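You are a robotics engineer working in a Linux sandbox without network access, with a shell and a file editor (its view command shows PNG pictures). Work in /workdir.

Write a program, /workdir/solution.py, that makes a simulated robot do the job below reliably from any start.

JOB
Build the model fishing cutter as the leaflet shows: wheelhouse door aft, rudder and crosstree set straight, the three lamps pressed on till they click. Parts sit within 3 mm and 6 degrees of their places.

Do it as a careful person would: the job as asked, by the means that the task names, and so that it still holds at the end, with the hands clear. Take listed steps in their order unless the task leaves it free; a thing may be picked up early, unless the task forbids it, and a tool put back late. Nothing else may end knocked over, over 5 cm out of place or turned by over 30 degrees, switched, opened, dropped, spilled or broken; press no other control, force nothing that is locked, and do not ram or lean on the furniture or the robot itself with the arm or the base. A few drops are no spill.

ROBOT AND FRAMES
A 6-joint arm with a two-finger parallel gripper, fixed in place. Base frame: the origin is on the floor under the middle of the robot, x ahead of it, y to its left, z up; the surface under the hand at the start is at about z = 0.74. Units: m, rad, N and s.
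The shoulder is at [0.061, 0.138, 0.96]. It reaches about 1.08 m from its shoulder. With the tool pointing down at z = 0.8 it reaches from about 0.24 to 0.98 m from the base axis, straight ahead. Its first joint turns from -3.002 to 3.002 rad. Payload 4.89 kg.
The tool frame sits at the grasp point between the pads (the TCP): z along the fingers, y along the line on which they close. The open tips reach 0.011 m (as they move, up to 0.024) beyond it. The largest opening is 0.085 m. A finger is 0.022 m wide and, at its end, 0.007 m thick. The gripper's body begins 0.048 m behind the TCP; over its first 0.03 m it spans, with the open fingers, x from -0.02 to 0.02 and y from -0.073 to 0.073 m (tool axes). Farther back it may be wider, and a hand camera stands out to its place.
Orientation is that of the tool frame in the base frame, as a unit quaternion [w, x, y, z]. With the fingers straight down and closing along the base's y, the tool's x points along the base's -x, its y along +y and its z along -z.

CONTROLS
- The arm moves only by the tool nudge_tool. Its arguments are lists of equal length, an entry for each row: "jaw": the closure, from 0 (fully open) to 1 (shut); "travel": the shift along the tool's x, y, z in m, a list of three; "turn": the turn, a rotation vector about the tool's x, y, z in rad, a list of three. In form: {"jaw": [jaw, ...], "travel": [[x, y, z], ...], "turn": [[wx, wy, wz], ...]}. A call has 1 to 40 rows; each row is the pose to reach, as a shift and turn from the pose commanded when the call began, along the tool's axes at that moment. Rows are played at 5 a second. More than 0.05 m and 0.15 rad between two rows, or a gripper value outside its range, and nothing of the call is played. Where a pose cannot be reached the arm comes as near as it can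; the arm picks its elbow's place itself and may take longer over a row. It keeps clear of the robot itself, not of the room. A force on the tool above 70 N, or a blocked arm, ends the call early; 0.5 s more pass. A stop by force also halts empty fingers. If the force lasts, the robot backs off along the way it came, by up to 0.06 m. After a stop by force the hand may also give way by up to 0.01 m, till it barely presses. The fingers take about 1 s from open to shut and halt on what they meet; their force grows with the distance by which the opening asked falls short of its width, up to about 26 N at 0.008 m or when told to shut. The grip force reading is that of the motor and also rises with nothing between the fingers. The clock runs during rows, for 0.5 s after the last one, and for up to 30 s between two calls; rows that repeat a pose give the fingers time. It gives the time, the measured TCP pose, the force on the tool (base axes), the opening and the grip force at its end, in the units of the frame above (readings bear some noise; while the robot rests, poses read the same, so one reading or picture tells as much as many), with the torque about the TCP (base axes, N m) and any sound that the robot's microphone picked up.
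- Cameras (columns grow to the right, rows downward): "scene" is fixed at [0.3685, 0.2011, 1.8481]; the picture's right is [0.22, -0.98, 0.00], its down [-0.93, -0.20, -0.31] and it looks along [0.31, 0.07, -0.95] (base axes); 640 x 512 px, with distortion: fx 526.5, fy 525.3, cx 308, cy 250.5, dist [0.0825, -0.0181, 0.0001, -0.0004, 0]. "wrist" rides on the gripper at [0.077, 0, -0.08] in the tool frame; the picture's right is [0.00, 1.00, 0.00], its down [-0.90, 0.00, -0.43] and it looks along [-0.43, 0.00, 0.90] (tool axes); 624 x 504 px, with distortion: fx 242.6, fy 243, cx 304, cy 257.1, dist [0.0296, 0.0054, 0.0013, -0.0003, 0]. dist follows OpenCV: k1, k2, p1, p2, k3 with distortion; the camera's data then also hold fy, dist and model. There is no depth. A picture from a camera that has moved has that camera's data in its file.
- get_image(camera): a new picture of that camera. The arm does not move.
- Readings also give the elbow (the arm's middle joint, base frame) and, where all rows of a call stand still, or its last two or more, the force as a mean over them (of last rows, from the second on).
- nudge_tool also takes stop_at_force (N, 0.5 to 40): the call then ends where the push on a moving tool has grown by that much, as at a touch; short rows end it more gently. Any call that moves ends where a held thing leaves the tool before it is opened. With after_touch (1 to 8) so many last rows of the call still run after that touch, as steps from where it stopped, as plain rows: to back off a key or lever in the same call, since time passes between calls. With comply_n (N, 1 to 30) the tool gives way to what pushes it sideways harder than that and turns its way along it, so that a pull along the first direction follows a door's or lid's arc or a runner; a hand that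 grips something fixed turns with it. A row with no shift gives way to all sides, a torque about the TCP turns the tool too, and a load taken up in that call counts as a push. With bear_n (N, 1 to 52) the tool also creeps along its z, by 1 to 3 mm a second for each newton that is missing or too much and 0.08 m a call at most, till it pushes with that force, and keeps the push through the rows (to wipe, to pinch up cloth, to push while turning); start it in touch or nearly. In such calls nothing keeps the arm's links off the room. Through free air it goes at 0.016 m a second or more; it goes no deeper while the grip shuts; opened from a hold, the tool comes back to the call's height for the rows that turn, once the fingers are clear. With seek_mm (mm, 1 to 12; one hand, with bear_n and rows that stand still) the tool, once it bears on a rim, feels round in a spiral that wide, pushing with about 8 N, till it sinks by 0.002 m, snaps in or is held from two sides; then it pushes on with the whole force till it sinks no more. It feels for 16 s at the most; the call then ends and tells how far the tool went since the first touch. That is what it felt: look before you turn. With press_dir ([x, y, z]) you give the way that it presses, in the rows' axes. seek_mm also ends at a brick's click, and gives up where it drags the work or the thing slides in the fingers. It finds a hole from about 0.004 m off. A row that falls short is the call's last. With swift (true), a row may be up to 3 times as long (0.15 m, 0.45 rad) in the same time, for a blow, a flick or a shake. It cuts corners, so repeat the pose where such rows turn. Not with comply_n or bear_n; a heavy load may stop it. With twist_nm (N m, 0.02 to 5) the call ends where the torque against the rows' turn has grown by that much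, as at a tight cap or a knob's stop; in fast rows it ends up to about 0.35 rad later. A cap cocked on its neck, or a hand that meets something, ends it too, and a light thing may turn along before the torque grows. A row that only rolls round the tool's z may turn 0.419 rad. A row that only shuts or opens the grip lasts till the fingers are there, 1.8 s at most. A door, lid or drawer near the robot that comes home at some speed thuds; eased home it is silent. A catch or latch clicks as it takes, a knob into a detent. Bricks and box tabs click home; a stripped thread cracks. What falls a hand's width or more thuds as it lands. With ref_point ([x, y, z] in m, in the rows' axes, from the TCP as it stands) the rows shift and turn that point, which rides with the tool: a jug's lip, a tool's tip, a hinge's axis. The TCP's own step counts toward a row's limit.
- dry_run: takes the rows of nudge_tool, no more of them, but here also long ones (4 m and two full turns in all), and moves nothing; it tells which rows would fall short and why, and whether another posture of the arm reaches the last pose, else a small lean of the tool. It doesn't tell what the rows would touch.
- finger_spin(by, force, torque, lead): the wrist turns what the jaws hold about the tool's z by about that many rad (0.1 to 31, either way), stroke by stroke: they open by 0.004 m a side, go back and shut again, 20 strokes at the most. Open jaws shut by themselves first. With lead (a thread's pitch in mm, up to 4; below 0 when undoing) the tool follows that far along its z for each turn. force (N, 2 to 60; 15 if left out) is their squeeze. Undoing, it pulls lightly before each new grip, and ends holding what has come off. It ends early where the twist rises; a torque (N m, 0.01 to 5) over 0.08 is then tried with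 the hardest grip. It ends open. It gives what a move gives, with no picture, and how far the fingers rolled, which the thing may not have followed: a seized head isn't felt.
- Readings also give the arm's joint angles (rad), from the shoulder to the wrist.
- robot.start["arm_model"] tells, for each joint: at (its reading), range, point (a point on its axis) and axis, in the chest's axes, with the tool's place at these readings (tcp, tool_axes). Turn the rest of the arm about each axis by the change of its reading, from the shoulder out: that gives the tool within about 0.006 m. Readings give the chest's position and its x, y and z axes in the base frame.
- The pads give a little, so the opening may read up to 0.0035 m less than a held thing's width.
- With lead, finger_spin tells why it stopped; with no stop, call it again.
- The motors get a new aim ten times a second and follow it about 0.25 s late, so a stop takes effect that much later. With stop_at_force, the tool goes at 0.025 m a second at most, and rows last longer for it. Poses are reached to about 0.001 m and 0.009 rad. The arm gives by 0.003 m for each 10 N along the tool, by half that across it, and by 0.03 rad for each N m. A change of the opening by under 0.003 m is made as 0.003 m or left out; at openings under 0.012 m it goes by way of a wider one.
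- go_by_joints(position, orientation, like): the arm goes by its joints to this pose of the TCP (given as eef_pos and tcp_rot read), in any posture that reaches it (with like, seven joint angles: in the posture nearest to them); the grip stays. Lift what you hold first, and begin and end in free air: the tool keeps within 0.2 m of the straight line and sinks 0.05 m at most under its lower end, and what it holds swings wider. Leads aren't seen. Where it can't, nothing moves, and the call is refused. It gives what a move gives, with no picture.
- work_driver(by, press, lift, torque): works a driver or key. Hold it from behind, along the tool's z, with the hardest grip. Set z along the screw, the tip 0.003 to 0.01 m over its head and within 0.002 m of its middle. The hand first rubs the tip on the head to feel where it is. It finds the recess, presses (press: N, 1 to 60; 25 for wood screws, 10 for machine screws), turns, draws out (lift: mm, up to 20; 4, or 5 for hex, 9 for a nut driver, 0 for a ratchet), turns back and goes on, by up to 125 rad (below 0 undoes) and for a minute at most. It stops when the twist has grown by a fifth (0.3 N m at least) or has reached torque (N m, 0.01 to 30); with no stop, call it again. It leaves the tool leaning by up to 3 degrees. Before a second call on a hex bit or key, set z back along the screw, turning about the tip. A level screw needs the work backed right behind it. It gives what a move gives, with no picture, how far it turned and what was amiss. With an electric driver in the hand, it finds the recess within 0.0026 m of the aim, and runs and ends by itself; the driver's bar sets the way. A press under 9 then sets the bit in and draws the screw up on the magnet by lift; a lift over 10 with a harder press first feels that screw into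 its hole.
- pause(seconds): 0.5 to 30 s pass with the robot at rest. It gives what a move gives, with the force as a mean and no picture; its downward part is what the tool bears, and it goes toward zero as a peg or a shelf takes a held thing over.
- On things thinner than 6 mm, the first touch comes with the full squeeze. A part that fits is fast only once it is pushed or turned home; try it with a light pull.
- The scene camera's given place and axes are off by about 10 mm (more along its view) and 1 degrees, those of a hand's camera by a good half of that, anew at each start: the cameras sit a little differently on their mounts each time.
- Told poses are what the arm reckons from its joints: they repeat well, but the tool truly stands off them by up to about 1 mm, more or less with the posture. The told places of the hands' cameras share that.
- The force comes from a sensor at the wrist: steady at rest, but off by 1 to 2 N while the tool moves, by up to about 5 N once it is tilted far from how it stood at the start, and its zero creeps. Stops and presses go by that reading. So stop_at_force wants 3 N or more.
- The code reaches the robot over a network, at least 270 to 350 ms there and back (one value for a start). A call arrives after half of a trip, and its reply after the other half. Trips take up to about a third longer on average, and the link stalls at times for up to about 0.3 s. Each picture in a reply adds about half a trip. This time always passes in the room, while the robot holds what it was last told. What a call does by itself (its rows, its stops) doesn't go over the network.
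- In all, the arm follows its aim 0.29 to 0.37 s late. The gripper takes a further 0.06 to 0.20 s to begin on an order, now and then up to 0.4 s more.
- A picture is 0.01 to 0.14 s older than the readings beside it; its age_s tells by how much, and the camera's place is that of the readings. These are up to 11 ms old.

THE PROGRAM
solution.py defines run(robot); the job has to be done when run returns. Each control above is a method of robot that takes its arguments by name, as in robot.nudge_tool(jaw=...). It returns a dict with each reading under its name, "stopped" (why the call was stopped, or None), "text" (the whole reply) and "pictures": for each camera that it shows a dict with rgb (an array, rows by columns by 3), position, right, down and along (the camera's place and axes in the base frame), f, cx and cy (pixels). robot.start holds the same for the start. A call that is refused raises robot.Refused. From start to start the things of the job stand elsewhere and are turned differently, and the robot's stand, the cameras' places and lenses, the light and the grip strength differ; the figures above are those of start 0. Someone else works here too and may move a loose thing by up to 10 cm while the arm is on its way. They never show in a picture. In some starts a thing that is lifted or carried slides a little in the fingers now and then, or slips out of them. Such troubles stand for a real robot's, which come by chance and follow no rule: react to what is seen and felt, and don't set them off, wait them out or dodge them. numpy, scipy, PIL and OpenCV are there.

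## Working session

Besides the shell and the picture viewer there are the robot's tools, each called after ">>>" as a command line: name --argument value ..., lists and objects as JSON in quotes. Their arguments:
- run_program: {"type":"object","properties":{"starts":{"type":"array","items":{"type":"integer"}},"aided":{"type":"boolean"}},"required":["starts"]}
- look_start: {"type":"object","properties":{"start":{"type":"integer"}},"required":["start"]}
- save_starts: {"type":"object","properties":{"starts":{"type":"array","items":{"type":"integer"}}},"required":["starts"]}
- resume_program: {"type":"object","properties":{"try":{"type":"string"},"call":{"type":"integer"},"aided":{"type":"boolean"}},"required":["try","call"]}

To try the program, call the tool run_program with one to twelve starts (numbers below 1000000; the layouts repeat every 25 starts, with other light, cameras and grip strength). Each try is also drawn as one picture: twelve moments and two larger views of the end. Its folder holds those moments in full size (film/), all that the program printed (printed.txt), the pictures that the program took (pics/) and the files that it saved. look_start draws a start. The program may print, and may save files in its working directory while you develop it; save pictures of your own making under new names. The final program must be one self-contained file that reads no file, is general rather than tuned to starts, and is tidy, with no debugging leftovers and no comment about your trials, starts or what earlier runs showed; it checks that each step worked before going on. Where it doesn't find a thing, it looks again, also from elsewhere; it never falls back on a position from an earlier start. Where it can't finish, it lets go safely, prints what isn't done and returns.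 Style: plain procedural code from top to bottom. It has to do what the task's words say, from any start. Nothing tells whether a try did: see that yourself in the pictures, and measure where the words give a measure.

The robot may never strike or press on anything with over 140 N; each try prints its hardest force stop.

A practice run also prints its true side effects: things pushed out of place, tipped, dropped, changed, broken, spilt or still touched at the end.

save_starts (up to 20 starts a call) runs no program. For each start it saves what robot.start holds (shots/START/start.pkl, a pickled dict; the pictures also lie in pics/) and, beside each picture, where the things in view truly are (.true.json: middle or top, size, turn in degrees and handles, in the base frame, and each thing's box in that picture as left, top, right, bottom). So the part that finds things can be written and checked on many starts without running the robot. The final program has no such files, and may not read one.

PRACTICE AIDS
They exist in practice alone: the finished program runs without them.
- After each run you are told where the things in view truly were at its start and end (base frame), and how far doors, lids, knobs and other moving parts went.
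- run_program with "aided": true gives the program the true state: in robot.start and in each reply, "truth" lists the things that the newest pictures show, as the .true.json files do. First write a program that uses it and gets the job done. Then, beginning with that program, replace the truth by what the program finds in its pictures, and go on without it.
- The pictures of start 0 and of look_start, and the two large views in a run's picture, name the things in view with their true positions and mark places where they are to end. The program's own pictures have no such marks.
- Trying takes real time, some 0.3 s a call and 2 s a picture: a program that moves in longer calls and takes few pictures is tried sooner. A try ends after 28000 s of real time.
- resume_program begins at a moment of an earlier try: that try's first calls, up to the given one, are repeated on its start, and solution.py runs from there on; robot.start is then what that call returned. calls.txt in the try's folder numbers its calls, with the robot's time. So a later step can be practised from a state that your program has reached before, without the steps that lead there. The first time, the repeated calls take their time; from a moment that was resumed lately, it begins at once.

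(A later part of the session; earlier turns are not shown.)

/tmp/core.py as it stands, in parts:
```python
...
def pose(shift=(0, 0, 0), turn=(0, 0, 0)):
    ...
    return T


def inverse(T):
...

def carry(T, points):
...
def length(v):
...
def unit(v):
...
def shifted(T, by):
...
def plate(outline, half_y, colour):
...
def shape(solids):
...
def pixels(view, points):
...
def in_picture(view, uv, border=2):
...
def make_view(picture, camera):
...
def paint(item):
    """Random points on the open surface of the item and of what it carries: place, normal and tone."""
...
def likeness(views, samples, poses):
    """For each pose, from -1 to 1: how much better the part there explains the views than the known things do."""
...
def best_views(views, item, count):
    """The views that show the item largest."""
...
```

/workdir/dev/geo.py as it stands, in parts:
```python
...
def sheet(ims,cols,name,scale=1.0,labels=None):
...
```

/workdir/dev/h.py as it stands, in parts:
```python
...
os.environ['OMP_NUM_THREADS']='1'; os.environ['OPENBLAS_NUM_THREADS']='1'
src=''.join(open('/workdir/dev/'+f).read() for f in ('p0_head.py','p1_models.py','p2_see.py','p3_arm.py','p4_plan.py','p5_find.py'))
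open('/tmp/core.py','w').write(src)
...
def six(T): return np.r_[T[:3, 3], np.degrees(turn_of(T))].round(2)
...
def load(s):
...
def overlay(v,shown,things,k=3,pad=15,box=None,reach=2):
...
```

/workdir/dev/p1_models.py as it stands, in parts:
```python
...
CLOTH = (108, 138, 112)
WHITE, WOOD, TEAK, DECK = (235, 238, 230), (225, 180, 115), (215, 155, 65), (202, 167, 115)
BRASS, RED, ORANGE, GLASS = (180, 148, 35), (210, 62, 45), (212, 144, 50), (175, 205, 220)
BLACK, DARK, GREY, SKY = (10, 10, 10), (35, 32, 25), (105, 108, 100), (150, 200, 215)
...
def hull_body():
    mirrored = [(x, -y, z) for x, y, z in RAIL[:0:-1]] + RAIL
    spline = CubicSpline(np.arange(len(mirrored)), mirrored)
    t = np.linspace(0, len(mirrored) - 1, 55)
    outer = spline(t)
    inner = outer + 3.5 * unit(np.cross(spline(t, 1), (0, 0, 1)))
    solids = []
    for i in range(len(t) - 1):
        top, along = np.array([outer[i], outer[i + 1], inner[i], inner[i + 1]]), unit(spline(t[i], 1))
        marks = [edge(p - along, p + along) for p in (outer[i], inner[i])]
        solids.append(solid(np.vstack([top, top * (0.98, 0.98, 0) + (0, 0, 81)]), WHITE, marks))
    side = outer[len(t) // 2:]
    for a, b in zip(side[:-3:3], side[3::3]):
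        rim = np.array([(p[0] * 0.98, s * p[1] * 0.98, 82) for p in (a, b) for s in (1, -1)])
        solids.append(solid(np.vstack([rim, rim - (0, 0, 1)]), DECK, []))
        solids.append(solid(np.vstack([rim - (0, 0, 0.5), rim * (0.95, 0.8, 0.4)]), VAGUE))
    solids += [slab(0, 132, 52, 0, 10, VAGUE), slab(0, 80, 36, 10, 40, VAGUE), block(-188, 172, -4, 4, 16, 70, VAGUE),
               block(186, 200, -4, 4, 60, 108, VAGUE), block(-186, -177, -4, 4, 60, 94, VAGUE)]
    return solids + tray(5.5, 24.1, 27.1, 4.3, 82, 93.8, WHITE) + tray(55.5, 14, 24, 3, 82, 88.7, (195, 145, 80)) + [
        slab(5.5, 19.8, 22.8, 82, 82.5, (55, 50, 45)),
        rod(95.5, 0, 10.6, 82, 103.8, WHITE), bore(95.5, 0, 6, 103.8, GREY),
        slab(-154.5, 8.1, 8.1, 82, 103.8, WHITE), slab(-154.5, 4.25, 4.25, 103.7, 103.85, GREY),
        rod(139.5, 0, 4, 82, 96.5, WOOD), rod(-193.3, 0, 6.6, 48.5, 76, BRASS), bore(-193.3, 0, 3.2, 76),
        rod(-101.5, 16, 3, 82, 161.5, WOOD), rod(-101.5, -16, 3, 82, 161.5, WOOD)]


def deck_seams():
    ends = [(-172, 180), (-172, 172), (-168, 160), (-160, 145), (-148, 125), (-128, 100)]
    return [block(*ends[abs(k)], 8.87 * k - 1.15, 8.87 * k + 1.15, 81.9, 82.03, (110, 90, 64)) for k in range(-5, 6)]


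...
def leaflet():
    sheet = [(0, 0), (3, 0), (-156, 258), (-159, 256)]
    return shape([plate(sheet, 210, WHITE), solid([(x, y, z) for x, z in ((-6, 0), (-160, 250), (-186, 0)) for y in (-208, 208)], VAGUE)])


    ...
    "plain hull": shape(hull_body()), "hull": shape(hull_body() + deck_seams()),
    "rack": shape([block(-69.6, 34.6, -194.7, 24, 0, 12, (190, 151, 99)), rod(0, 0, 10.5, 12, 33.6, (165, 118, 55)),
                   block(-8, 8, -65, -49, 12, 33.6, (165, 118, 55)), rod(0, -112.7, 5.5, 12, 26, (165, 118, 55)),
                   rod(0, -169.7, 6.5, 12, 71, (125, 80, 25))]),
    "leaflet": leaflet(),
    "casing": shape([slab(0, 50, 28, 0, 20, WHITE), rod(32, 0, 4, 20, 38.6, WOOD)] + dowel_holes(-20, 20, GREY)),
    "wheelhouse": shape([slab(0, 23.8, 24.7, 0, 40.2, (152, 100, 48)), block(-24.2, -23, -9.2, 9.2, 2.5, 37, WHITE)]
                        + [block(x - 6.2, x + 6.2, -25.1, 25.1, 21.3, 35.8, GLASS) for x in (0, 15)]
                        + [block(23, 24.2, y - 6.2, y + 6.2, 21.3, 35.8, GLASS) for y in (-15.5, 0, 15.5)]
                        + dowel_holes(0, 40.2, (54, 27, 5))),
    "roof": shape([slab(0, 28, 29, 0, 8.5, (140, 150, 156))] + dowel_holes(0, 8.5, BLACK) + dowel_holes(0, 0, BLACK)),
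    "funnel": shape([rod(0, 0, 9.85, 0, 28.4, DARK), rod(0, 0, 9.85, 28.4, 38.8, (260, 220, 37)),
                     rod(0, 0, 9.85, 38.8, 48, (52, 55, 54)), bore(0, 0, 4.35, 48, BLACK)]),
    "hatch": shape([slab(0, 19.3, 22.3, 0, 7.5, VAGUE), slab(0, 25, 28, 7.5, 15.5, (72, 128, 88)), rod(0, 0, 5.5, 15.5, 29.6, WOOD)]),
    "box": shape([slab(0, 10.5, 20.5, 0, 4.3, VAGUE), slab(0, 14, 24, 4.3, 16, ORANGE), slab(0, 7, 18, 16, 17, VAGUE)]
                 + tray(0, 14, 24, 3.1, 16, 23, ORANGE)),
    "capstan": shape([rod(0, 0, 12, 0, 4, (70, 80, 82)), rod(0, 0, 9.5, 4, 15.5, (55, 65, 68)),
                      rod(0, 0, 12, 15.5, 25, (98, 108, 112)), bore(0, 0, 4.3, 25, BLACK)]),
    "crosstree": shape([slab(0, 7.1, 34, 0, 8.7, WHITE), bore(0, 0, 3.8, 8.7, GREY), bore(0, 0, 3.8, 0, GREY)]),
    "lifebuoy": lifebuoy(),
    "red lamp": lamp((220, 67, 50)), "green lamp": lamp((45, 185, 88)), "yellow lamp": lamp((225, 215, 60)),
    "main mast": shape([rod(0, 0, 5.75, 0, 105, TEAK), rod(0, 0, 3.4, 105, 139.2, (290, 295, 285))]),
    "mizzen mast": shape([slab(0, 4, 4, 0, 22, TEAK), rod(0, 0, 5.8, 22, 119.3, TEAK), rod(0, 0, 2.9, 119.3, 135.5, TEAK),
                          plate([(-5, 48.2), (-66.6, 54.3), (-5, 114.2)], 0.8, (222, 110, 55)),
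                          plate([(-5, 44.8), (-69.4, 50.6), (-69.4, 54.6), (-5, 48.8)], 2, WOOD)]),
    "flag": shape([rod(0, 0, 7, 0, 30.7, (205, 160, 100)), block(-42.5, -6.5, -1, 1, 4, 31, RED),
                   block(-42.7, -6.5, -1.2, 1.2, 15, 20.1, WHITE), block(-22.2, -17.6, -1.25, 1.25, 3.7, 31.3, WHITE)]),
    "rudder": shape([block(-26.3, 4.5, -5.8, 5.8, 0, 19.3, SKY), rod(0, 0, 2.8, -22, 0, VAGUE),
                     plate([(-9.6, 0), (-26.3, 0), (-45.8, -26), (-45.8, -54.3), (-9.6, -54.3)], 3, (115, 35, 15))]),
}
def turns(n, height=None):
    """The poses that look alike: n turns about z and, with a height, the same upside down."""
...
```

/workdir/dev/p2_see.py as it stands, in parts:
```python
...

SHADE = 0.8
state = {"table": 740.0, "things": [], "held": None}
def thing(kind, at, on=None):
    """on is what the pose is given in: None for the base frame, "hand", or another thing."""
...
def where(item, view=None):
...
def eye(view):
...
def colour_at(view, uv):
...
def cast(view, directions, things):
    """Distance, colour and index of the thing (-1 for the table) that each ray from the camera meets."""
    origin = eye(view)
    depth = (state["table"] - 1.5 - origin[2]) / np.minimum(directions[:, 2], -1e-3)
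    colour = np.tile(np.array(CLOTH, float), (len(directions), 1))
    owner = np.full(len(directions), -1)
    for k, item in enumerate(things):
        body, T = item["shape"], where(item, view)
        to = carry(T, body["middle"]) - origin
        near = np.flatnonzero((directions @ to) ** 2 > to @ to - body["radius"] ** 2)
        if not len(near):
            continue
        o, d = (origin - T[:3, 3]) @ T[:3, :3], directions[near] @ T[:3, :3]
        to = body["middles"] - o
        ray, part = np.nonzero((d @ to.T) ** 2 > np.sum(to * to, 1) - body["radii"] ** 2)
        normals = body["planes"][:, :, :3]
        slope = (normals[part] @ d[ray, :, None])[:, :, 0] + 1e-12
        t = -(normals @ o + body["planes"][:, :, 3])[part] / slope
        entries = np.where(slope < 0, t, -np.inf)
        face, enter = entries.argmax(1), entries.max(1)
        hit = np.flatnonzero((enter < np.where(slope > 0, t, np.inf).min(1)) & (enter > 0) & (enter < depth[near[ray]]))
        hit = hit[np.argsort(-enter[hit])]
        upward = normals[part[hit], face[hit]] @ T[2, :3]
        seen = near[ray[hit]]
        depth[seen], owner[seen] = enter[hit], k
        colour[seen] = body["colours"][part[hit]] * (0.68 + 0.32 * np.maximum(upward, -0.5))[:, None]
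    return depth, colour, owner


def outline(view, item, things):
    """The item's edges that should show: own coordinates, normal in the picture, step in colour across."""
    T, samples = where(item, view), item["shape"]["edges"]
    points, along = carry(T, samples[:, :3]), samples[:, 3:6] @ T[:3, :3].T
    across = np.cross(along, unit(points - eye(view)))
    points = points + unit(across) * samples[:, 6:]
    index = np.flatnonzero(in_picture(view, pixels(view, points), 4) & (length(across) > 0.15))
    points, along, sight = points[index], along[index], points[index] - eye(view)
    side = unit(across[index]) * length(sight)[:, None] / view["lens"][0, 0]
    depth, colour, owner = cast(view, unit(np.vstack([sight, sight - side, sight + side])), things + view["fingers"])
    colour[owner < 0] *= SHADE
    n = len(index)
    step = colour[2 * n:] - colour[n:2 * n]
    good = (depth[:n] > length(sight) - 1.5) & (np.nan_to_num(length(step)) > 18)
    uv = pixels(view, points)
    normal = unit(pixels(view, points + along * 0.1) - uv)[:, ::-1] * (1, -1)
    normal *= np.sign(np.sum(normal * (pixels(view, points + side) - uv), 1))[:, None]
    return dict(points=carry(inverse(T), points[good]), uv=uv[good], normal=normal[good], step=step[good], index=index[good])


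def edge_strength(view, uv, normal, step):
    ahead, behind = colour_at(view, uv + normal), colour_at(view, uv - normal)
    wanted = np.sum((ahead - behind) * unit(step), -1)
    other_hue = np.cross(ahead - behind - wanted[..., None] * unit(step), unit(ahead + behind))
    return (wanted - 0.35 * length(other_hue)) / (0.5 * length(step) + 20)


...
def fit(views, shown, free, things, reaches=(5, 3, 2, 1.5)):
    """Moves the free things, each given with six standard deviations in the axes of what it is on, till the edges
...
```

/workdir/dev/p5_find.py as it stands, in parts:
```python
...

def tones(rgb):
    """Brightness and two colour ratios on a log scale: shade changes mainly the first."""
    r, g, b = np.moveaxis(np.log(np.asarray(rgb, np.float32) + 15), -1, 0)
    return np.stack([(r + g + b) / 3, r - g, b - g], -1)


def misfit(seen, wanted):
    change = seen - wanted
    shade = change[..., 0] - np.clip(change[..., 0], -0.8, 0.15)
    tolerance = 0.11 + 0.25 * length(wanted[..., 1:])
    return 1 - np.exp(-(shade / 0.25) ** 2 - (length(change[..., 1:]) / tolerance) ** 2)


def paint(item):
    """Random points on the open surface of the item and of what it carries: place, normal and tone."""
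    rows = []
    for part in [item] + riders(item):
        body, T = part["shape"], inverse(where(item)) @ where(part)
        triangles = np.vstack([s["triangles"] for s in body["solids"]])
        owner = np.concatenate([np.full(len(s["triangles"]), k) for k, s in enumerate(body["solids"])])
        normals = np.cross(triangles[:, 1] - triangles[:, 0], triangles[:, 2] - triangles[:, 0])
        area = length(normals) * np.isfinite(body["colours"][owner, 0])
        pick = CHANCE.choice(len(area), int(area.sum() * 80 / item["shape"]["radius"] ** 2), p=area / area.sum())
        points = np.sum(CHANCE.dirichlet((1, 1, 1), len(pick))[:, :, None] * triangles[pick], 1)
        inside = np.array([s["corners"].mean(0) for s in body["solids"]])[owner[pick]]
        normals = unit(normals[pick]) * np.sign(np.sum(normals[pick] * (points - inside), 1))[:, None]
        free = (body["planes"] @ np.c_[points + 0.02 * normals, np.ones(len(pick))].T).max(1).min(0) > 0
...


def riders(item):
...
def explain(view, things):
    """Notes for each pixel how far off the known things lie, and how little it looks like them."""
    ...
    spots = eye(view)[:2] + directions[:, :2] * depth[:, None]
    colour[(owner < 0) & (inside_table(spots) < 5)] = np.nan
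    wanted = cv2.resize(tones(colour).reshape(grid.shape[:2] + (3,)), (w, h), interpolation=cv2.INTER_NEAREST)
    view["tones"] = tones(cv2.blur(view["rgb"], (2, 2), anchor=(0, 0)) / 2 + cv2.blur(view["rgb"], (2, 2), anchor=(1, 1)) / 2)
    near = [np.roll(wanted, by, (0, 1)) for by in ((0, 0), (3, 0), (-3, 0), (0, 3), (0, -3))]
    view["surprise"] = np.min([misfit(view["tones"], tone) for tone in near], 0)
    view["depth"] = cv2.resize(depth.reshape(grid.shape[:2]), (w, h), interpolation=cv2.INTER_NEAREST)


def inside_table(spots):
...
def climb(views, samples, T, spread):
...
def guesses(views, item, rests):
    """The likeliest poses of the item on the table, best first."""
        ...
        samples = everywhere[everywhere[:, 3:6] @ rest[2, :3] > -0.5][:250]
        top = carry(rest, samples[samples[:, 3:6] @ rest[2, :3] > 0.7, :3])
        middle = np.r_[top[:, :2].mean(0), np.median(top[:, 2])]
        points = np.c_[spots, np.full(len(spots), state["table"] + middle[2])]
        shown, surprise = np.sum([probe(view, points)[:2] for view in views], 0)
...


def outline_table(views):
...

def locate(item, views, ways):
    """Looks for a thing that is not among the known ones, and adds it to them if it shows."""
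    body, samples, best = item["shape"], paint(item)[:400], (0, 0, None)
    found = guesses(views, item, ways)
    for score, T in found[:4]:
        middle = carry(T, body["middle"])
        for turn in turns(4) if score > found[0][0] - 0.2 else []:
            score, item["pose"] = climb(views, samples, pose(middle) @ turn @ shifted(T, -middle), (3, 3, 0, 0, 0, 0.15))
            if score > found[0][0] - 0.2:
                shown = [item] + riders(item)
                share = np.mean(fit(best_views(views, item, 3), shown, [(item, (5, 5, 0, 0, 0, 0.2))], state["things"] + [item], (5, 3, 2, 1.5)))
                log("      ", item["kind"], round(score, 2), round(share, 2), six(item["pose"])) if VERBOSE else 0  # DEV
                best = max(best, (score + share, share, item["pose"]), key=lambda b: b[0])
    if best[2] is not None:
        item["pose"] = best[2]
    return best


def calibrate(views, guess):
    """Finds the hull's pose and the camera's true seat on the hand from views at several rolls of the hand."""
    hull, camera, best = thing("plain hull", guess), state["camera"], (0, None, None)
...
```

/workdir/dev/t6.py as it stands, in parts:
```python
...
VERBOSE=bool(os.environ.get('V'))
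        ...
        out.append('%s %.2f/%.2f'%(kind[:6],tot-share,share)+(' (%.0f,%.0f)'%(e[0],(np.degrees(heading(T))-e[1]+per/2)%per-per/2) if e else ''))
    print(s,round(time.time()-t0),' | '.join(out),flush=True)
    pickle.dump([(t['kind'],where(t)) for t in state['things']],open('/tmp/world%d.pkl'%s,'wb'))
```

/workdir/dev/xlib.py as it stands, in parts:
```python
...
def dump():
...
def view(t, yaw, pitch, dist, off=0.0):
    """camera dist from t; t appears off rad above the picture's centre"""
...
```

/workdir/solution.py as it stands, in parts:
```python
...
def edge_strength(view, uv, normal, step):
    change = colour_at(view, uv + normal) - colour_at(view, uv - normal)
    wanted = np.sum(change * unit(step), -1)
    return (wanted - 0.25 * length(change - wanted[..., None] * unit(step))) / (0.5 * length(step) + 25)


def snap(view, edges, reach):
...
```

```bash
cd /workdir/dev; python - <<'EOF'
s=open('p1_models.py').read()
a=s.index('WHITE, WOOD, TEAK'); b=s.index('RAIL = ')
s=s[:a]+'''WHITE, WOOD, TEAK, DECK = (300, 300, 300), (265, 210, 150), (235, 180, 95), (215, 171, 116)
BRASS, RED, ORANGE, GLASS = (235, 195, 70), (275, 105, 85), (250, 168, 85), (195, 220, 228)
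BLACK, GREY, IRON, SKY = (12, 10, 8), (80, 74, 62), (85, 88, 88), (182, 245, 285)
'''+s[b:]
for o,n in [("(195, 145, 80)","(204, 157, 100)"),("(55, 50, 45)","(53, 43, 34)"),("(110, 90, 64)","(134, 101, 64)"),("(190, 151, 99)","(195, 145, 85)"),("(165, 118, 55)","(180, 135, 65)"),("(125, 80, 25)","(180, 135, 65)"),
 ("(152, 100, 48)","(190, 140, 95)"),("(54, 27, 5)","(45, 15, 0)"),("(140, 150, 156)","(175, 180, 192)"),("28.4, DARK)","28.4, IRON)"),("(260, 220, 37)","(235, 208, 85)"),("(52, 55, 54)","IRON"),
 ("(72, 128, 88)","(83, 136, 97)"),("(70, 80, 82)","IRON"),("(55, 65, 68)","IRON"),("(98, 108, 112)","(130, 137, 143)"),("(220, 67, 50)","(262, 88, 70)"),("(45, 185, 88)","(65, 210, 108)"),("(225, 215, 60)","(292, 264, 118)"),
 ("(290, 295, 285)","(330, 330, 330)"),("(222, 110, 55)","(245, 145, 98)"),("(205, 160, 100)","WOOD"),("(115, 35, 15)","(140, 80, 55)"),("plate(sheet, 210, WHITE)","plate(sheet, 210, (275, 268, 245))")]:
    assert o in s,o
    s=s.replace(o,n)
open('p1_models.py','w').write(s)
s=open('p2_see.py').read()
s=s.replace('''        colour[seen] = body["colours"][part[hit]] * (0.68 + 0.32 * np.maximum(upward, -0.5))[:, None]
''','''        lit = body["colours"][part[hit]]
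        colour[seen] = np.maximum(lit - ((25 + 0.33 * lit.mean(1)) * (1 - np.maximum(upward, -0.3)))[:, None], 0)
''').replace("colour[owner < 0] *= SHADE","colour[owner < 0] -= SHADOW").replace("SHADE = 0.8","SHADOW = 20")
s=s.replace('''    ahead, behind = colour_at(view, uv + normal), colour_at(view, uv - normal)
    wanted = np.sum((ahead - behind) * unit(step), -1)
    other_hue = np.cross(ahead - behind - wanted[..., None] * unit(step), unit(ahead + behind))
    return (wanted - 0.35 * length(other_hue)) / (0.5 * length(step) + 20)
''','''    change = colour_at(view, uv + normal) - colour_at(view, uv - normal)
    wanted = np.sum(change * unit(step), -1)
    other_hue = np.std(change - wanted[..., None] * unit(step), -1)
    return (wanted - 0.6 * other_hue) / (0.45 * length(step) + 20)
''')
open('p2_see.py','w').write(s)
s=open('p5_find.py').read()
a=s.index('def tones'); b=s.index('def paint')
s=s[:a]+'''def tones(rgb):
    """Brightness and two colour differences: shade changes mainly the first."""
    return np.asarray(rgb, np.float32) @ np.float32([[1 / 3, 1, 0], [1 / 3, -1, -1], [1 / 3, 0, 1]])


def misfit(seen, wanted):
    bright, red, blue = np.moveaxis(seen - wanted, -1, 0)
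    bright = bright - np.clip(bright, -50 - 0.4 * wanted[..., 0], 50)
    tolerance = 13 + 0.22 * np.hypot(wanted[..., 1], wanted[..., 2])
    return 1 - np.exp(-(bright / 30) ** 2 - (red ** 2 + blue ** 2) / tolerance ** 2)


'''+s[b:]
s=s.replace('''    colour[(owner < 0) & (inside_table(spots) < 5)] = np.nan
    wanted = cv2.resize(tones(colour).reshape(grid.shape[:2] + (3,)), (w, h), interpolation=cv2.INTER_NEAREST)
    view["tones"] = tones(cv2.blur(view["rgb"], (2, 2), anchor=(0, 0)) / 2 + cv2.blur(view["rgb"], (2, 2), anchor=(1, 1)) / 2)
    near = [np.roll(wanted, by, (0, 1)) for by in ((0, 0), (3, 0), (-3, 0), (0, 3), (0, -3))]
    view["surprise"] = np.min([misfit(view["tones"], tone) for tone in near], 0)
    view["depth"] = cv2.resize(depth.reshape(grid.shape[:2]), (w, h), interpolation=cv2.INTER_NEAREST)
''','''    layers = np.c_[tones(colour), depth, (owner < 0) & (inside_table(spots) < 5)].astype(np.float32)
    layers = layers.reshape(grid.shape[:2] + (5,)).repeat(3, 0).repeat(3, 1)
    layers = np.pad(layers, ((0, 2), (0, 2), (0, 0)), "edge")[:h, :w]
    view["tones"], view["depth"] = tones(view["rgb"]), layers[..., 3]
    near = [np.roll(layers[..., :3], by, (0, 1)) for by in ((0, 0), (2, 2), (-2, 2), (2, -2), (-2, -2))]
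    view["surprise"] = np.where(layers[..., 4], 0.4, np.min([misfit(view["tones"], tone) for tone in near], 0))
''')
s=s.replace('''        top = carry(rest, samples[samples[:, 3:6] @ rest[2, :3] > 0.7, :3])
        middle = np.r_[top[:, :2].mean(0), np.median(top[:, 2])]
''','''        middle = carry(rest, samples[samples[:, 3:6] @ rest[2, :3] > 0.3, :3]).mean(0)
''')
open('p5_find.py','w').write(s)
EOF
cat > t5.py <<'EOF'
exec(open('h.py').read())
def log(*a): print(a[1],end=' ')
for s in map(int,sys.argv[1:]):
    views,start=load(s); H,C=pickle.load(open('/tmp/cal%d.pkl'%s,'rb'))
    outline_table(views[:7])
    for v in views: explain(v,[])
    g=guesses(views[:7],thing('hull',np.eye(4)),[np.eye(4)])
    sh,T=calibrate(views[7:],g[0][1]); hull=thing('hull',T)
    sh=fit(views,[hull],[(state['camera'],(8,6,12,.012,.012,.012)),(hull,(15,15,1,0,0,.1))],[hull],(3,2,1.5,1.5))
    print(s,[round(x[0],2) for x in g],np.round(sh,2),six(inverse(C)@state['camera']['pose']),six(inverse(H)@hull['pose']))
    pickle.dump((hull['pose'],state['camera']['pose']),open('/tmp/cal%d.pkl'%s,'wb'))
EOF
python t5.py 0 1 2 3 4 5 > /tmp/a.txt & python t5.py 6 7 8 9 10 11 > /tmp/b.txt; wait; cat /tmp/a.txt /tmp/b.txt | sed 's/np.float64//g'
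python t6.py 0 1 2 > /tmp/a.txt 2>&1 & python t6.py 7 8 9 > /tmp/b.txt 2>&1; wait; cat /tmp/a.txt /tmp/b.txt
```

```text
0.74 0 [(0.58), (0.13)] [0.85] [-0.01  0.12  0.    0.03  0.   -0.  ] [-0.    0.    0.05  0.    0.    0.  ]
0.74 1 [(0.52), (0.11)] [0.86] [ 0.05  0.07 -0.01  0.01 -0.01 -0.  ] [-0.    0.    0.05  0.    0.    0.  ]
0.7 2 [(0.59), (0.14)] [0.85] [ 0.01  0.01 -0.01  0.   -0.    0.  ] [ 0.02 -0.    0.02  0.    0.   -0.  ]
0.7 3 [(0.49), (0.16)] [0.82] [ 0.08  0.1  -0.02  0.02 -0.01 -0.01] [ 0.   -0.    0.07  0.    0.    0.01]
0.75 4 [(0.51), (0.09)] [0.86] [ 0.    0.05 -0.01  0.01 -0.   -0.  ] [ 0.01 -0.    0.04  0.    0.    0.  ]
0.45 0.78 5 [(0.5), (0.15), (0.09), (0.03)] [0.86] [ 0.04  0.04 -0.    0.01 -0.01 -0.01] [-0.    0.02  0.04  0.    0.    0.01]
0.37 0.74 6 [(0.54), (0.18), (0.14), (0.1)] [0.84] [ 0.04  0.05  0.01  0.01 -0.01 -0.  ] [-0.01  0.01  0.04  0.    0.    0.01]
0.77 7 [(0.54), (0.15), (0.06), (-0.01)] [0.86] [ 0.04  0.1  -0.02  0.02 -0.01 -0.  ] [-0.01  0.01  0.06  0.    0.    0.01]
0.42 0.7 8 [(0.44), (0.14)] [0.82] [ 0.04  0.   -0.02  0.   -0.01 -0.01] [ 0.   -0.01  0.05  0.    0.    0.  ]
0.71 9 [(0.56), (0.11)] [0.82] [ 0.05  0.11 -0.05  0.02 -0.01 -0.01] [-0.    0.    0.11  0.    0.    0.01]
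0.75 10 [(0.53), (0.04), (-0.01), (-0.04)] [0.84] [ 0.03  0.07 -0.03  0.02 -0.   -0.  ] [-0.01  0.01  0.06  0.    0.    0.  ]
0.76 11 [(0.42), (0.17), (0.09), (0.03)] [0.85] [ 0.05  0.03  0.    0.01 -0.01 -0.01] [0.   0.01 0.04 0.   0.   0.01]
0 65 leafle 0.26/0.14 | rack 0.69/0.71 | casing 0.61/0.93 (1,0) | wheelh 0.48/0.78 (1,-0) | roof 0.65/0.95 (1,0) | hatch 0.28/0.77 (1,0) | box 0.56/0.93 (1,0) | box 0.55/0.90 (1,0) | crosst 0.52/0.28 (430,81) | lifebu 0.35/0.86 (2,-0) | funnel 0.26/0.93 (1,-0) | capsta 0.09/0.31 (709,0) | red la 0.38/0.78 (2,0) | green  0.45/0.69 | yellow 0.49/0.63
1 68 leafle -0.00/0.26 | rack 0.65/0.80 | casing 0.42/0.99 (3,1) | wheelh 0.46/0.82 (2,0) | roof 0.09/0.25 (243,-82) | hatch 0.50/0.74 (2,0) | box 0.49/0.95 (2,-0) | box 0.47/0.89 (2,1) | crosst 0.45/0.41 (194,12) | lifebu 0.44/0.89 (2,-0) | funnel 0.29/0.89 (2,-0) | capsta 0.47/0.80 (2,0) | red la 0.36/0.71 (2,0) | green  0.44/0.75 | yellow 0.48/0.75
2 51 leafle 0.21/0.69 | rack 0.75/0.76 | casing 0.62/0.91 (2,0) | wheelh 0.43/0.87 (1,-0) | roof 0.77/0.91 (2,-1) | hatch 0.52/0.79 (2,-0) | box 0.61/0.87 (2,-1) | box 0.54/0.90 (1,-0) | crosst 0.59/0.97 (2,-0) | lifebu 0.37/0.83 (1,-0) | funnel 0.32/0.98 (2,0) | capsta 0.57/0.73 (2,-0) | red la 0.37/0.75 (2,0) | green  0.42/0.70 | yellow 0.50/0.83
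7 60 leafle 0.10/0.59 | rack 0.67/0.80 | casing 0.57/0.98 (1,0) | wheelh 0.50/0.90 (1,1) | roof 0.60/0.97 (2,0) | hatch 0.39/0.77 (2,-1) | box 0.60/0.91 (1,-0) | box 0.50/0.91 (1,0) | crosst 0.53/0.81 (0,-0) | lifebu 0.40/0.98 (1,-0) | funnel 0.28/0.94 (1,0) | capsta 0.49/0.86 (1,-0) | red la 0.40/0.75 (2,0) | green  0.37/0.71 | yellow 0.49/0.79
8 68 leafle 0.02/0.15 | rack 0.67/0.76 | casing 0.38/0.90 (1,0) | wheelh 0.36/0.85 (2,-1) | roof 0.64/0.89 (1,-0) | hatch 0.36/0.79 (1,0) | box 0.60/0.96 (1,-1) | box 0.57/0.88 (1,-1) | crosst 0.51/0.85 (1,-0) | lifebu 0.38/0.87 (1,0) | funnel 0.33/0.92 (1,0) | capsta 0.49/0.80 (1,-0) | red la 0.40/0.78 (1,0) | green  0.35/0.72 | yellow 0.52/0.77
9 60 leafle 0.00/0.25 | rack 0.67/0.78 | casing 0.48/0.88 (3,-0) | wheelh 0.41/0.84 (2,-0) | roof 0.71/0.98 (2,0) | hatch 0.48/0.73 (2,-0) | box 0.61/0.92 (2,-0) | box 0.55/0.94 (3,-0) | crosst 0.50/0.94 (1,0) | lifebu 0.33/0.71 (3,0) | funnel 0.35/0.89 (2,-0) | capsta 0.60/0.75 (3,0) | red la 0.37/0.70 (2,-0) | green  0.38/0.70 | yellow 0.52/0.74
```

```bash
cd /workdir/dev; cat > t7.py <<'EOF'
exec(open('h.py').read())
ims=[]
for s in map(int,sys.argv[1:]):
    views,start=load(s); H,state['camera']['pose']=pickle.load(open('/tmp/cal%d.pkl'%s,'rb'))
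    state['table']=H[2,3]; state['things']=[thing('hull',H)]
    outline_table(views)
    sc=make_view(start['pictures']['scene'],None); sc['raw']=start['pictures']['scene']['rgb']
    for v in views+[sc]: explain(v,state['things'])
    item=thing('leaflet',np.eye(4))
    g=guesses([sc],item,[np.eye(4)])
    print(s,state['corners'].round().ravel())
    for a,T in g:
        item['pose']=T; fit([sc],[item],[(item,(30,30,0,0,0,.2))],[item],(20,14,10,6,4,3,2)); T1=item['pose']
        sh=fit(views,[item],[(item,(30,30,0,0,0,.2))],[item],(20,14,10,6,4,3,2))
        print('   ',round(a,2),six(T),six(T1),sh,six(item['pose']),likeness(views,paint(item)[:400],item['pose'][None]))
        break
    uv=pixels(sc,carry(T1,paint(item)[:,:3])); c=colour_at(sc,uv); print(np.median(tones(c),0))
    b=best_views(views,item,2)
    for v in b: 
        uv=pixels(v,carry(item['pose'],paint(item)[:,:3])); uv=uv[in_picture(v,uv)]; print(np.median(tones(colour_at(v,uv)),0))
    ims+=[overlay(v,[item],[item],1,box=(0,0,624,504)) for v in [sc]+b]
sheet(ims,3,'a.png')
EOF
python t7.py 0 1 8 9
```

```text
0 [ 371. -345. 1105. -346. 1109.  947.  374.  948.]
    0.08 [ 801.84  -39.49  740.13   -0.     -0.   -174.72] [ 812.79  -34.03  740.13   -0.     -0.   -178.83] [np.float64(0.4733893557422969)] [ 838.06  -22.37  740.13   -0.     -0.   -178.8 ] [0.2305]
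[290.9727   7.039   -4.2165]
[271.0928   3.9242  -8.1073]
[264.553    2.7362  -8.3703]
1 [ -121.  -862.   400. -1379.  1311.  -464.   790.    54.]
    0.03 [  557.6  -1070.93   740.8      0.       0.     -21.51] [  561.56 -1072.25   740.8      0.       0.     -20.38] [np.float64(0.18181818181818182)] [  555.83 -1074.67   740.8      0.       0.     -21.  ] [0.0133]
[295.6777   8.3745  -0.8524]
[248.0458  18.5659   2.6589]
[289.4675   6.897   -2.1246]
8 [ -229.  -896.   291. -1417.  1205.  -504.   685.    17.]
    0.0 [  311.46 -1233.94   740.56     0.       0.      21.67] [  324.02 -1232.16   740.56     0.       0.      23.19] [np.float64(0.27956989247311825)] [  326.67 -1249.66   740.56     0.       0.      21.  ] [0.0197]
[165.669   13.2989  -9.1007]
[223.6018   7.7402  -8.419 ]
[227.5779   8.8157  -7.667 ]
9 [ -196.  -858.   324. -1379.  1237.  -468.   717.    53.]
    0.14 [ 369.48 -997.38  739.87    0.      0.    144.56] [ 386.63 -990.17  739.87    0.      0.    137.99] [np.float64(0.8403361344537815)] [ 382.5  -994.8   739.87    0.      0.    137.76] [0.0819]
[289.0998   9.6907 -10.6273]
[210.0505  22.438   -3.1205]
[239.5031   4.2438 -10.5128]
```

View /workdir/v/a.png

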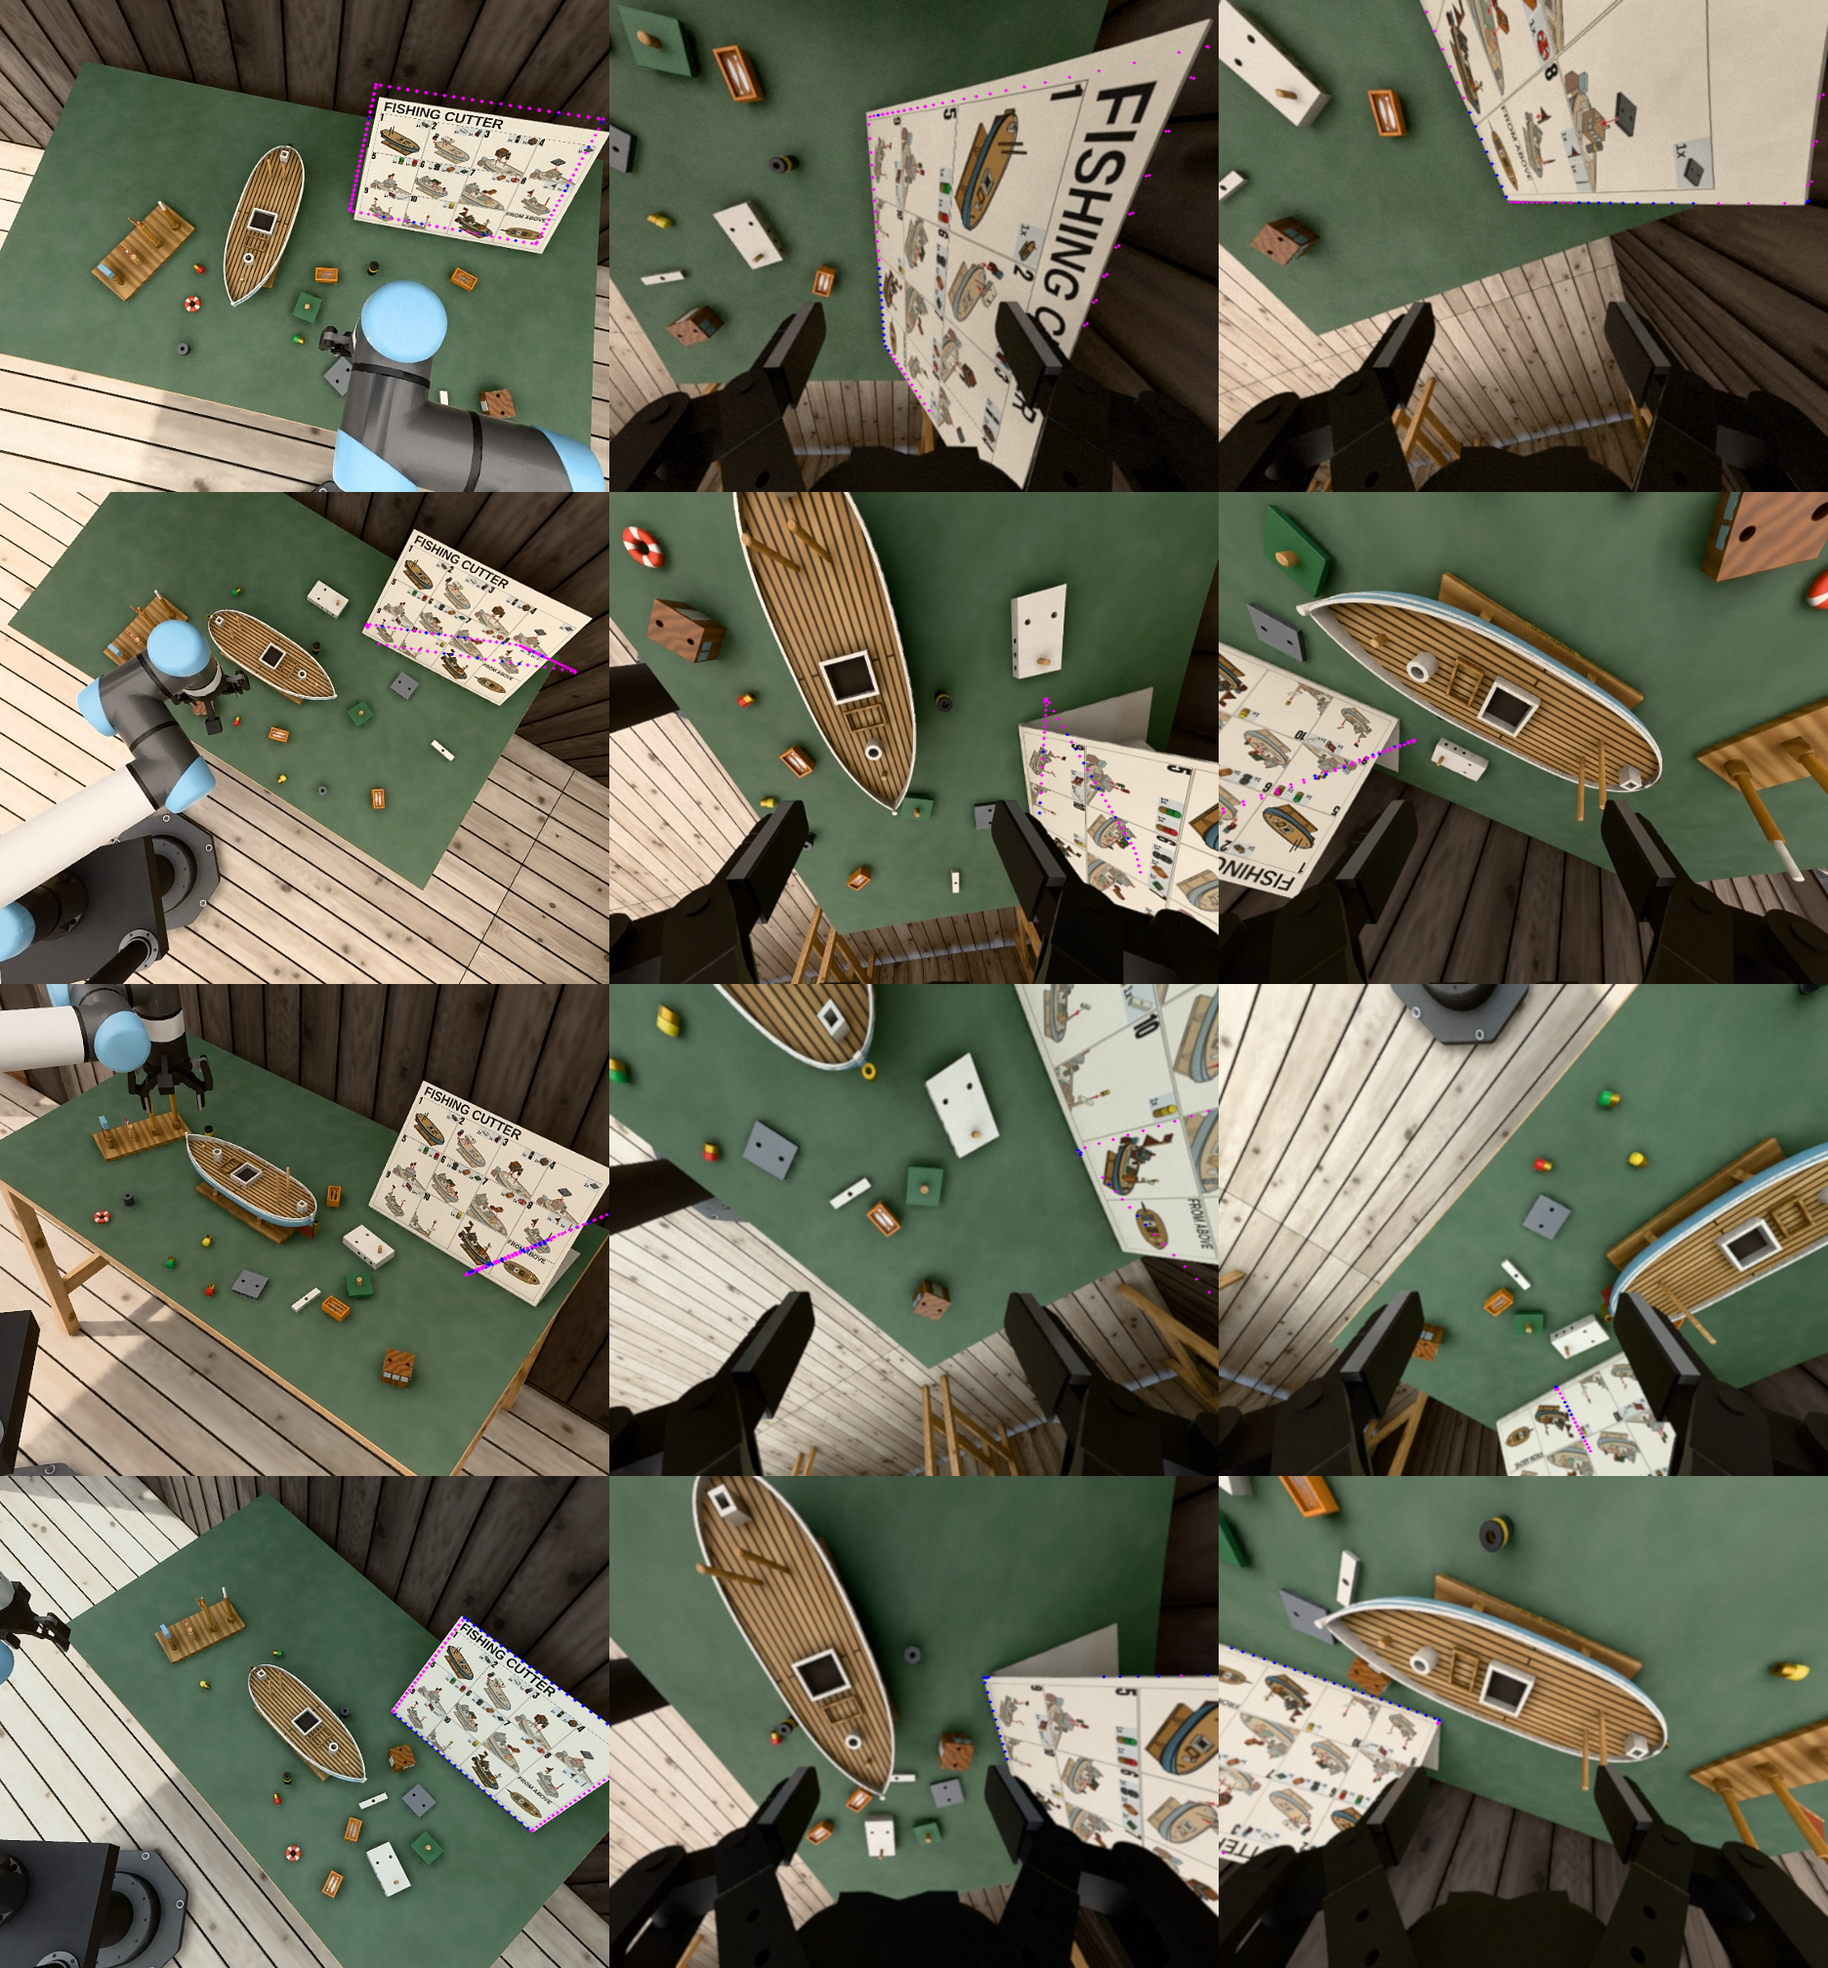

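```bash
cd /workdir/dev; sed -i 's/(275, 268, 245)/(305, 300, 292)/' p1_models.py; python - <<'EOF'
s=open('p5_find.py').read()
a=s.index('def locate'); b=s.index('def calibrate')
s=s[:a]+'''def locate(item, views, ways):
    """Looks for a thing that is not among the known ones, and adds it to them if it shows."""
    body, samples, best = item["shape"], paint(item)[:400], (0, 0, None)
    found, slack = guesses(views, item, ways), max(body["radius"] / 12, 3)
    reaches = (20, 14, 10, 7) * bool(slack > 8) + (5, 3, 2, 1.5)
    for score, T in found[:4]:
        middle = carry(T, body["middle"])
        for turn in turns(4) if score > found[0][0] - 0.2 else []:
            score, item["pose"] = climb(views, samples, pose(middle) @ turn @ shifted(T, -middle), (slack, slack, 0, 0, 0, 0.15))
            if score > found[0][0] - 0.15:
                free = [(item, (2 * slack, 2 * slack, 0, 0, 0, 0.2))]
                share = np.mean(fit(best_views(views, item, 3), [item] + riders(item), free, state["things"] + [item], reaches))
                log("      ", item["kind"], round(score, 2), round(share, 2), six(item["pose"])) if VERBOSE else 0  # DEV
                best = max(best, (score + share, share, item["pose"]), key=lambda b: b[0])
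    if best[2] is not None:
        item["pose"] = best[2]
    return best


'''+s[b:]
open('p5_find.py','w').write(s)
EOF
sed -i "s/    print(s,round(time.time()-t0),/    print(s,six(state['things'][1]['pose'])[[0,1,5]],round(time.time()-t0),/" t6.py
python t6.py 0 1 2 3 4 5 > /tmp/a.txt 2>&1 & python t6.py 6 7 8 9 10 11 > /tmp/b.txt 2>&1; wait; cat /tmp/a.txt /tmp/b.txt
```

```text
0 [1068.   -279.8  -103.14] 77 leafle 0.47/0.35 | rack 0.66/0.71 | casing 0.59/0.93 (1,0) | wheelh 0.46/0.78 (1,-0) | roof 0.68/0.94 (1,0) | hatch 0.30/0.77 (1,0) | box 0.57/0.91 (1,0) | box 0.00/0.19 (220,57) | crosst 0.52/0.23 (476,-54) | lifebu 0.39/0.85 (2,0) | funnel 0.24/0.93 (1,0) | capsta 0.17/0.31 (646,-0) | red la 0.38/0.78 (2,0) | green  0.45/0.70 | yellow 0.48/0.64
1 [  438.33 -1034.23   138.23] 53 leafle 0.21/0.88 | rack 0.66/0.80 | casing 0.42/0.99 (3,1) | wheelh 0.46/0.82 (2,0) | roof 0.64/0.95 (2,0) | hatch 0.51/0.74 (2,0) | box 0.51/0.95 (2,-0) | box 0.46/0.89 (2,1) | crosst 0.49/0.92 (2,1) | lifebu 0.44/0.89 (2,-0) | funnel 0.30/0.88 (2,0) | capsta 0.45/0.81 (2,-0) | red la 0.35/0.71 (2,-0) | green  0.37/0.75 | yellow 0.52/0.76
2 [  302.53 -1046.45   132.56] 56 leafle 0.46/0.74 | rack 0.73/0.79 | casing 0.61/0.92 (2,0) | wheelh 0.47/0.86 (1,1) | roof 0.75/0.94 (2,-1) | hatch 0.51/0.79 (2,-0) | box 0.63/0.87 (2,-1) | box 0.51/0.91 (1,-0) | crosst 0.65/0.92 (2,-0) | lifebu 0.40/0.82 (1,-0) | funnel 0.34/0.98 (2,0) | capsta 0.54/0.74 (2,-0) | red la 0.33/0.76 (2,0) | green  0.39/0.70 | yellow 0.52/0.83
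3 [  317.5  -1070.21   -63.81] 71 leafle 0.21/0.22 | rack 0.69/0.75 | casing 0.53/0.87 (2,0) | wheelh 0.46/0.76 (3,0) | roof 0.62/0.98 (2,0) | hatch 0.30/0.70 (2,-0) | box 0.56/0.96 (2,-0) | box 0.00/0.34 (200,74) | crosst 0.50/0.90 (2,0) | lifebu 0.42/0.90 (2,-0) | funnel 0.34/0.93 (2,0) | capsta 0.59/0.76 (2,0) | red la 0.40/0.72 (3,-0) | green  0.40/0.77 | yellow 0.55/0.72
4 [ 669.71 -925.13 -109.51] 59 leafle 0.06/0.21 | rack 0.64/0.80 | casing 0.49/0.95 (2,-0) | wheelh 0.49/0.80 (1,-1) | roof 0.57/0.99 (1,-0) | hatch 0.27/0.84 (2,1) | box 0.49/0.95 (2,-1) | box 0.44/0.96 (2,-0) | crosst 0.39/0.44 (437,84) | lifebu 0.43/0.91 (2,-0) | funnel 0.31/0.94 (2,-0) | capsta 0.54/0.86 (2,0) | red la 0.33/0.73 (1,0) | green  0.42/0.67 | yellow 0.45/0.78
5 [  417.33 -1000.68   140.76] 63 leafle 0.33/0.39 | rack 0.64/0.81 | casing 0.54/0.97 (1,0) | wheelh 0.40/0.91 (1,-0) | roof 0.65/0.99 (2,-0) | hatch 0.55/0.83 (1,1) | box 0.54/0.98 (1,-0) | box 0.53/0.94 (2,-0) | crosst 0.51/0.89 (1,0) | lifebu 0.43/0.90 (1,0) | funnel 0.35/0.95 (1,0) | capsta 0.48/0.84 (1,0) | red la 0.38/0.70 (1,0) | green  0.40/0.64 | yellow 0.49/0.81
6 [ 396.7  -967.29  136.49] 60 leafle 0.44/0.57 | rack 0.68/0.82 | casing 0.57/0.95 (2,0) | wheelh 0.38/0.86 (2,0) | roof 0.63/0.99 (3,-0) | hatch 0.32/0.75 (2,0) | box 0.60/0.91 (1,0) | box 0.52/0.92 (2,-0) | crosst 0.37/0.84 (2,0) | lifebu 0.51/0.89 (2,-0) | funnel 0.30/0.97 (3,-0) | capsta 0.52/0.81 (2,-0) | red la 0.42/0.74 (1,0) | green  0.43/0.62 | yellow 0.52/0.81
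7 [  359.19 -1006.14   142.75] 58 leafle 0.38/0.87 | rack 0.66/0.79 | casing 0.59/0.98 (1,0) | wheelh 0.51/0.90 (1,0) | roof 0.63/0.97 (2,0) | hatch 0.43/0.77 (2,-1) | box 0.58/0.90 (1,-0) | box 0.53/0.91 (1,0) | crosst 0.53/0.81 (0,-0) | lifebu 0.41/0.98 (1,-0) | funnel 0.32/0.93 (1,0) | capsta 0.46/0.86 (1,-0) | red la 0.41/0.74 (2,0) | green  0.40/0.71 | yellow 0.53/0.78
8 [  301.53 -1016.07   131.02] 59 leafle 0.33/0.55 | rack 0.69/0.76 | casing 0.40/0.88 (1,0) | wheelh 0.35/0.86 (2,-1) | roof 0.63/0.89 (1,-0) | hatch 0.38/0.79 (1,0) | box 0.58/0.96 (1,-1) | box 0.53/0.88 (1,-1) | crosst 0.51/0.84 (1,-0) | lifebu 0.43/0.87 (1,-0) | funnel 0.36/0.93 (1,-0) | capsta 0.46/0.80 (1,0) | red la 0.40/0.78 (1,0) | green  0.39/0.71 | yellow 0.51/0.74
9 [  431.04 -1034.67   -46.13] 63 leafle 0.22/0.22 | rack 0.65/0.78 | casing 0.47/0.88 (3,-0) | wheelh 0.03/0.41 (235,57) | roof 0.69/0.98 (2,0) | hatch 0.45/0.72 (2,-0) | box 0.60/0.92 (2,-0) | box 0.54/0.94 (3,-0) | crosst 0.47/0.94 (1,0) | lifebu 0.36/0.70 (3,0) | funnel 0.32/0.90 (2,-0) | capsta 0.62/0.75 (3,-0) | red la 0.36/0.70 (2,-0) | green  0.36/0.70 | yellow 0.48/0.74
10 [  359.83 -1009.51   134.32] 54 leafle 0.43/0.77 | rack 0.66/0.78 | casing 0.50/0.91 (1,-0) | wheelh 0.46/0.84 (1,-0) | roof 0.62/0.95 (1,0) | hatch 0.19/0.83 (2,-0) | box 0.56/0.86 (1,0) | box 0.49/0.93 (2,-0) | crosst 0.49/0.80 (2,-0) | lifebu 0.40/0.93 (2,0) | funnel 0.26/0.93 (2,-0) | capsta 0.46/0.82 (1,-0) | red la 0.40/0.80 (1,-0) | green  0.32/0.60 | yellow 0.56/0.75
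11 [ 929.52 -497.18  179.5 ] 54 leafle 0.45/0.74 | rack 0.61/0.76 | casing 0.60/0.91 (0,1) | wheelh 0.48/0.90 (0,0) | roof 0.70/0.99 (0,-0) | hatch 0.29/0.82 (1,0) | box 0.58/0.97 (1,1) | box 0.57/0.92 (1,-0) | crosst 0.51/0.74 (1,0) | lifebu 0.41/0.97 (1,0) | funnel 0.29/0.94 (1,0) | capsta 0.61/0.81 (1,-0) | red la 0.40/0.67 (1,-0) | green  0.39/0.74 | yellow 0.59/0.72
```

```bash
cd /workdir/dev; cat > t7.py <<'EOF'
exec(open('h.py').read())
TR={1:(438.3,-1034.2,138.2),9:(382.5,-994.8,137.8),2:(302.5,-1046.5,132.6),7:(359.2,-1006.1,142.7),10:(359.8,-1009.5,134.3),11:(929.5,-497.2,179.5)}
for s in map(int,sys.argv[1:]):
    views,start=load(s); H,state['camera']['pose']=pickle.load(open('/tmp/cal%d.pkl'%s,'rb'))
    state['table']=H[2,3]; state['things']=[thing('hull',H)]
    outline_table(views)
    for v in views: explain(v,state['things'])
    item=thing('leaflet',np.eye(4)); smp=paint(item)[:400]
    print(s,len(smp))
    if s in TR:
        x,y,a=TR[s]; T=pose((x,y,H[2,3]),(0,0,np.radians(a)))
        print('  true',likeness(views,smp,T[None]),[likeness(views,smp,np.array([T@pose(d,(0,0,r)) for d,r in (((20*k,0,0),0),((0,20*k,0),0),((0,0,0),.15*k))])) for k in(-1,1)])
    for a,T in guesses(views,item,[np.eye(4)]): print('   ',round(a,2),six(T))
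EOF
python t7.py 0 1 3 4 9
```

```text
0 400
    0.59 [ 837.7   -18.66  740.13   -0.     -0.   -178.03]
    0.55 [1033.54 -283.05  740.13   -0.     -0.   -107.65]
    0.48 [1102.8   143.42  740.13    0.      0.    -43.57]
    0.1 [ 774.04 -229.44  740.13    0.      0.    148.32]
1 400
  true [0.1645] [array([0.1467, 0.1252, 0.1456]), array([0.0426, 0.15  , 0.0549])]
    0.23 [  453.11 -1016.94   740.8      0.       0.     126.84]
    0.09 [ 759.4  -822.94  740.8     0.      0.    -28.54]
3 400
    0.3 [  395.5  -1121.2    741.01     0.       0.      -6.88]
    0.09 [ 625.03 -978.63  741.01    0.      0.     40.5 ]
4 400
    0.18 [ 471.2  -955.57  740.37    0.      0.    133.41]
    0.04 [  446.12 -1096.34   740.37     0.       0.     -36.46]
9 400
  true [0.1502] [array([0.1455, 0.1201, 0.0964]), array([0.1172, 0.0988, 0.1563])]
    0.15 [  271.62 -1079.77   739.87    -0.      -0.     -98.35]
    0.15 [  302.39 -1171.15   739.87     0.       0.     155.19]
    0.12 [ 496.56 -951.55  739.87   -0.     -0.   -111.85]
```

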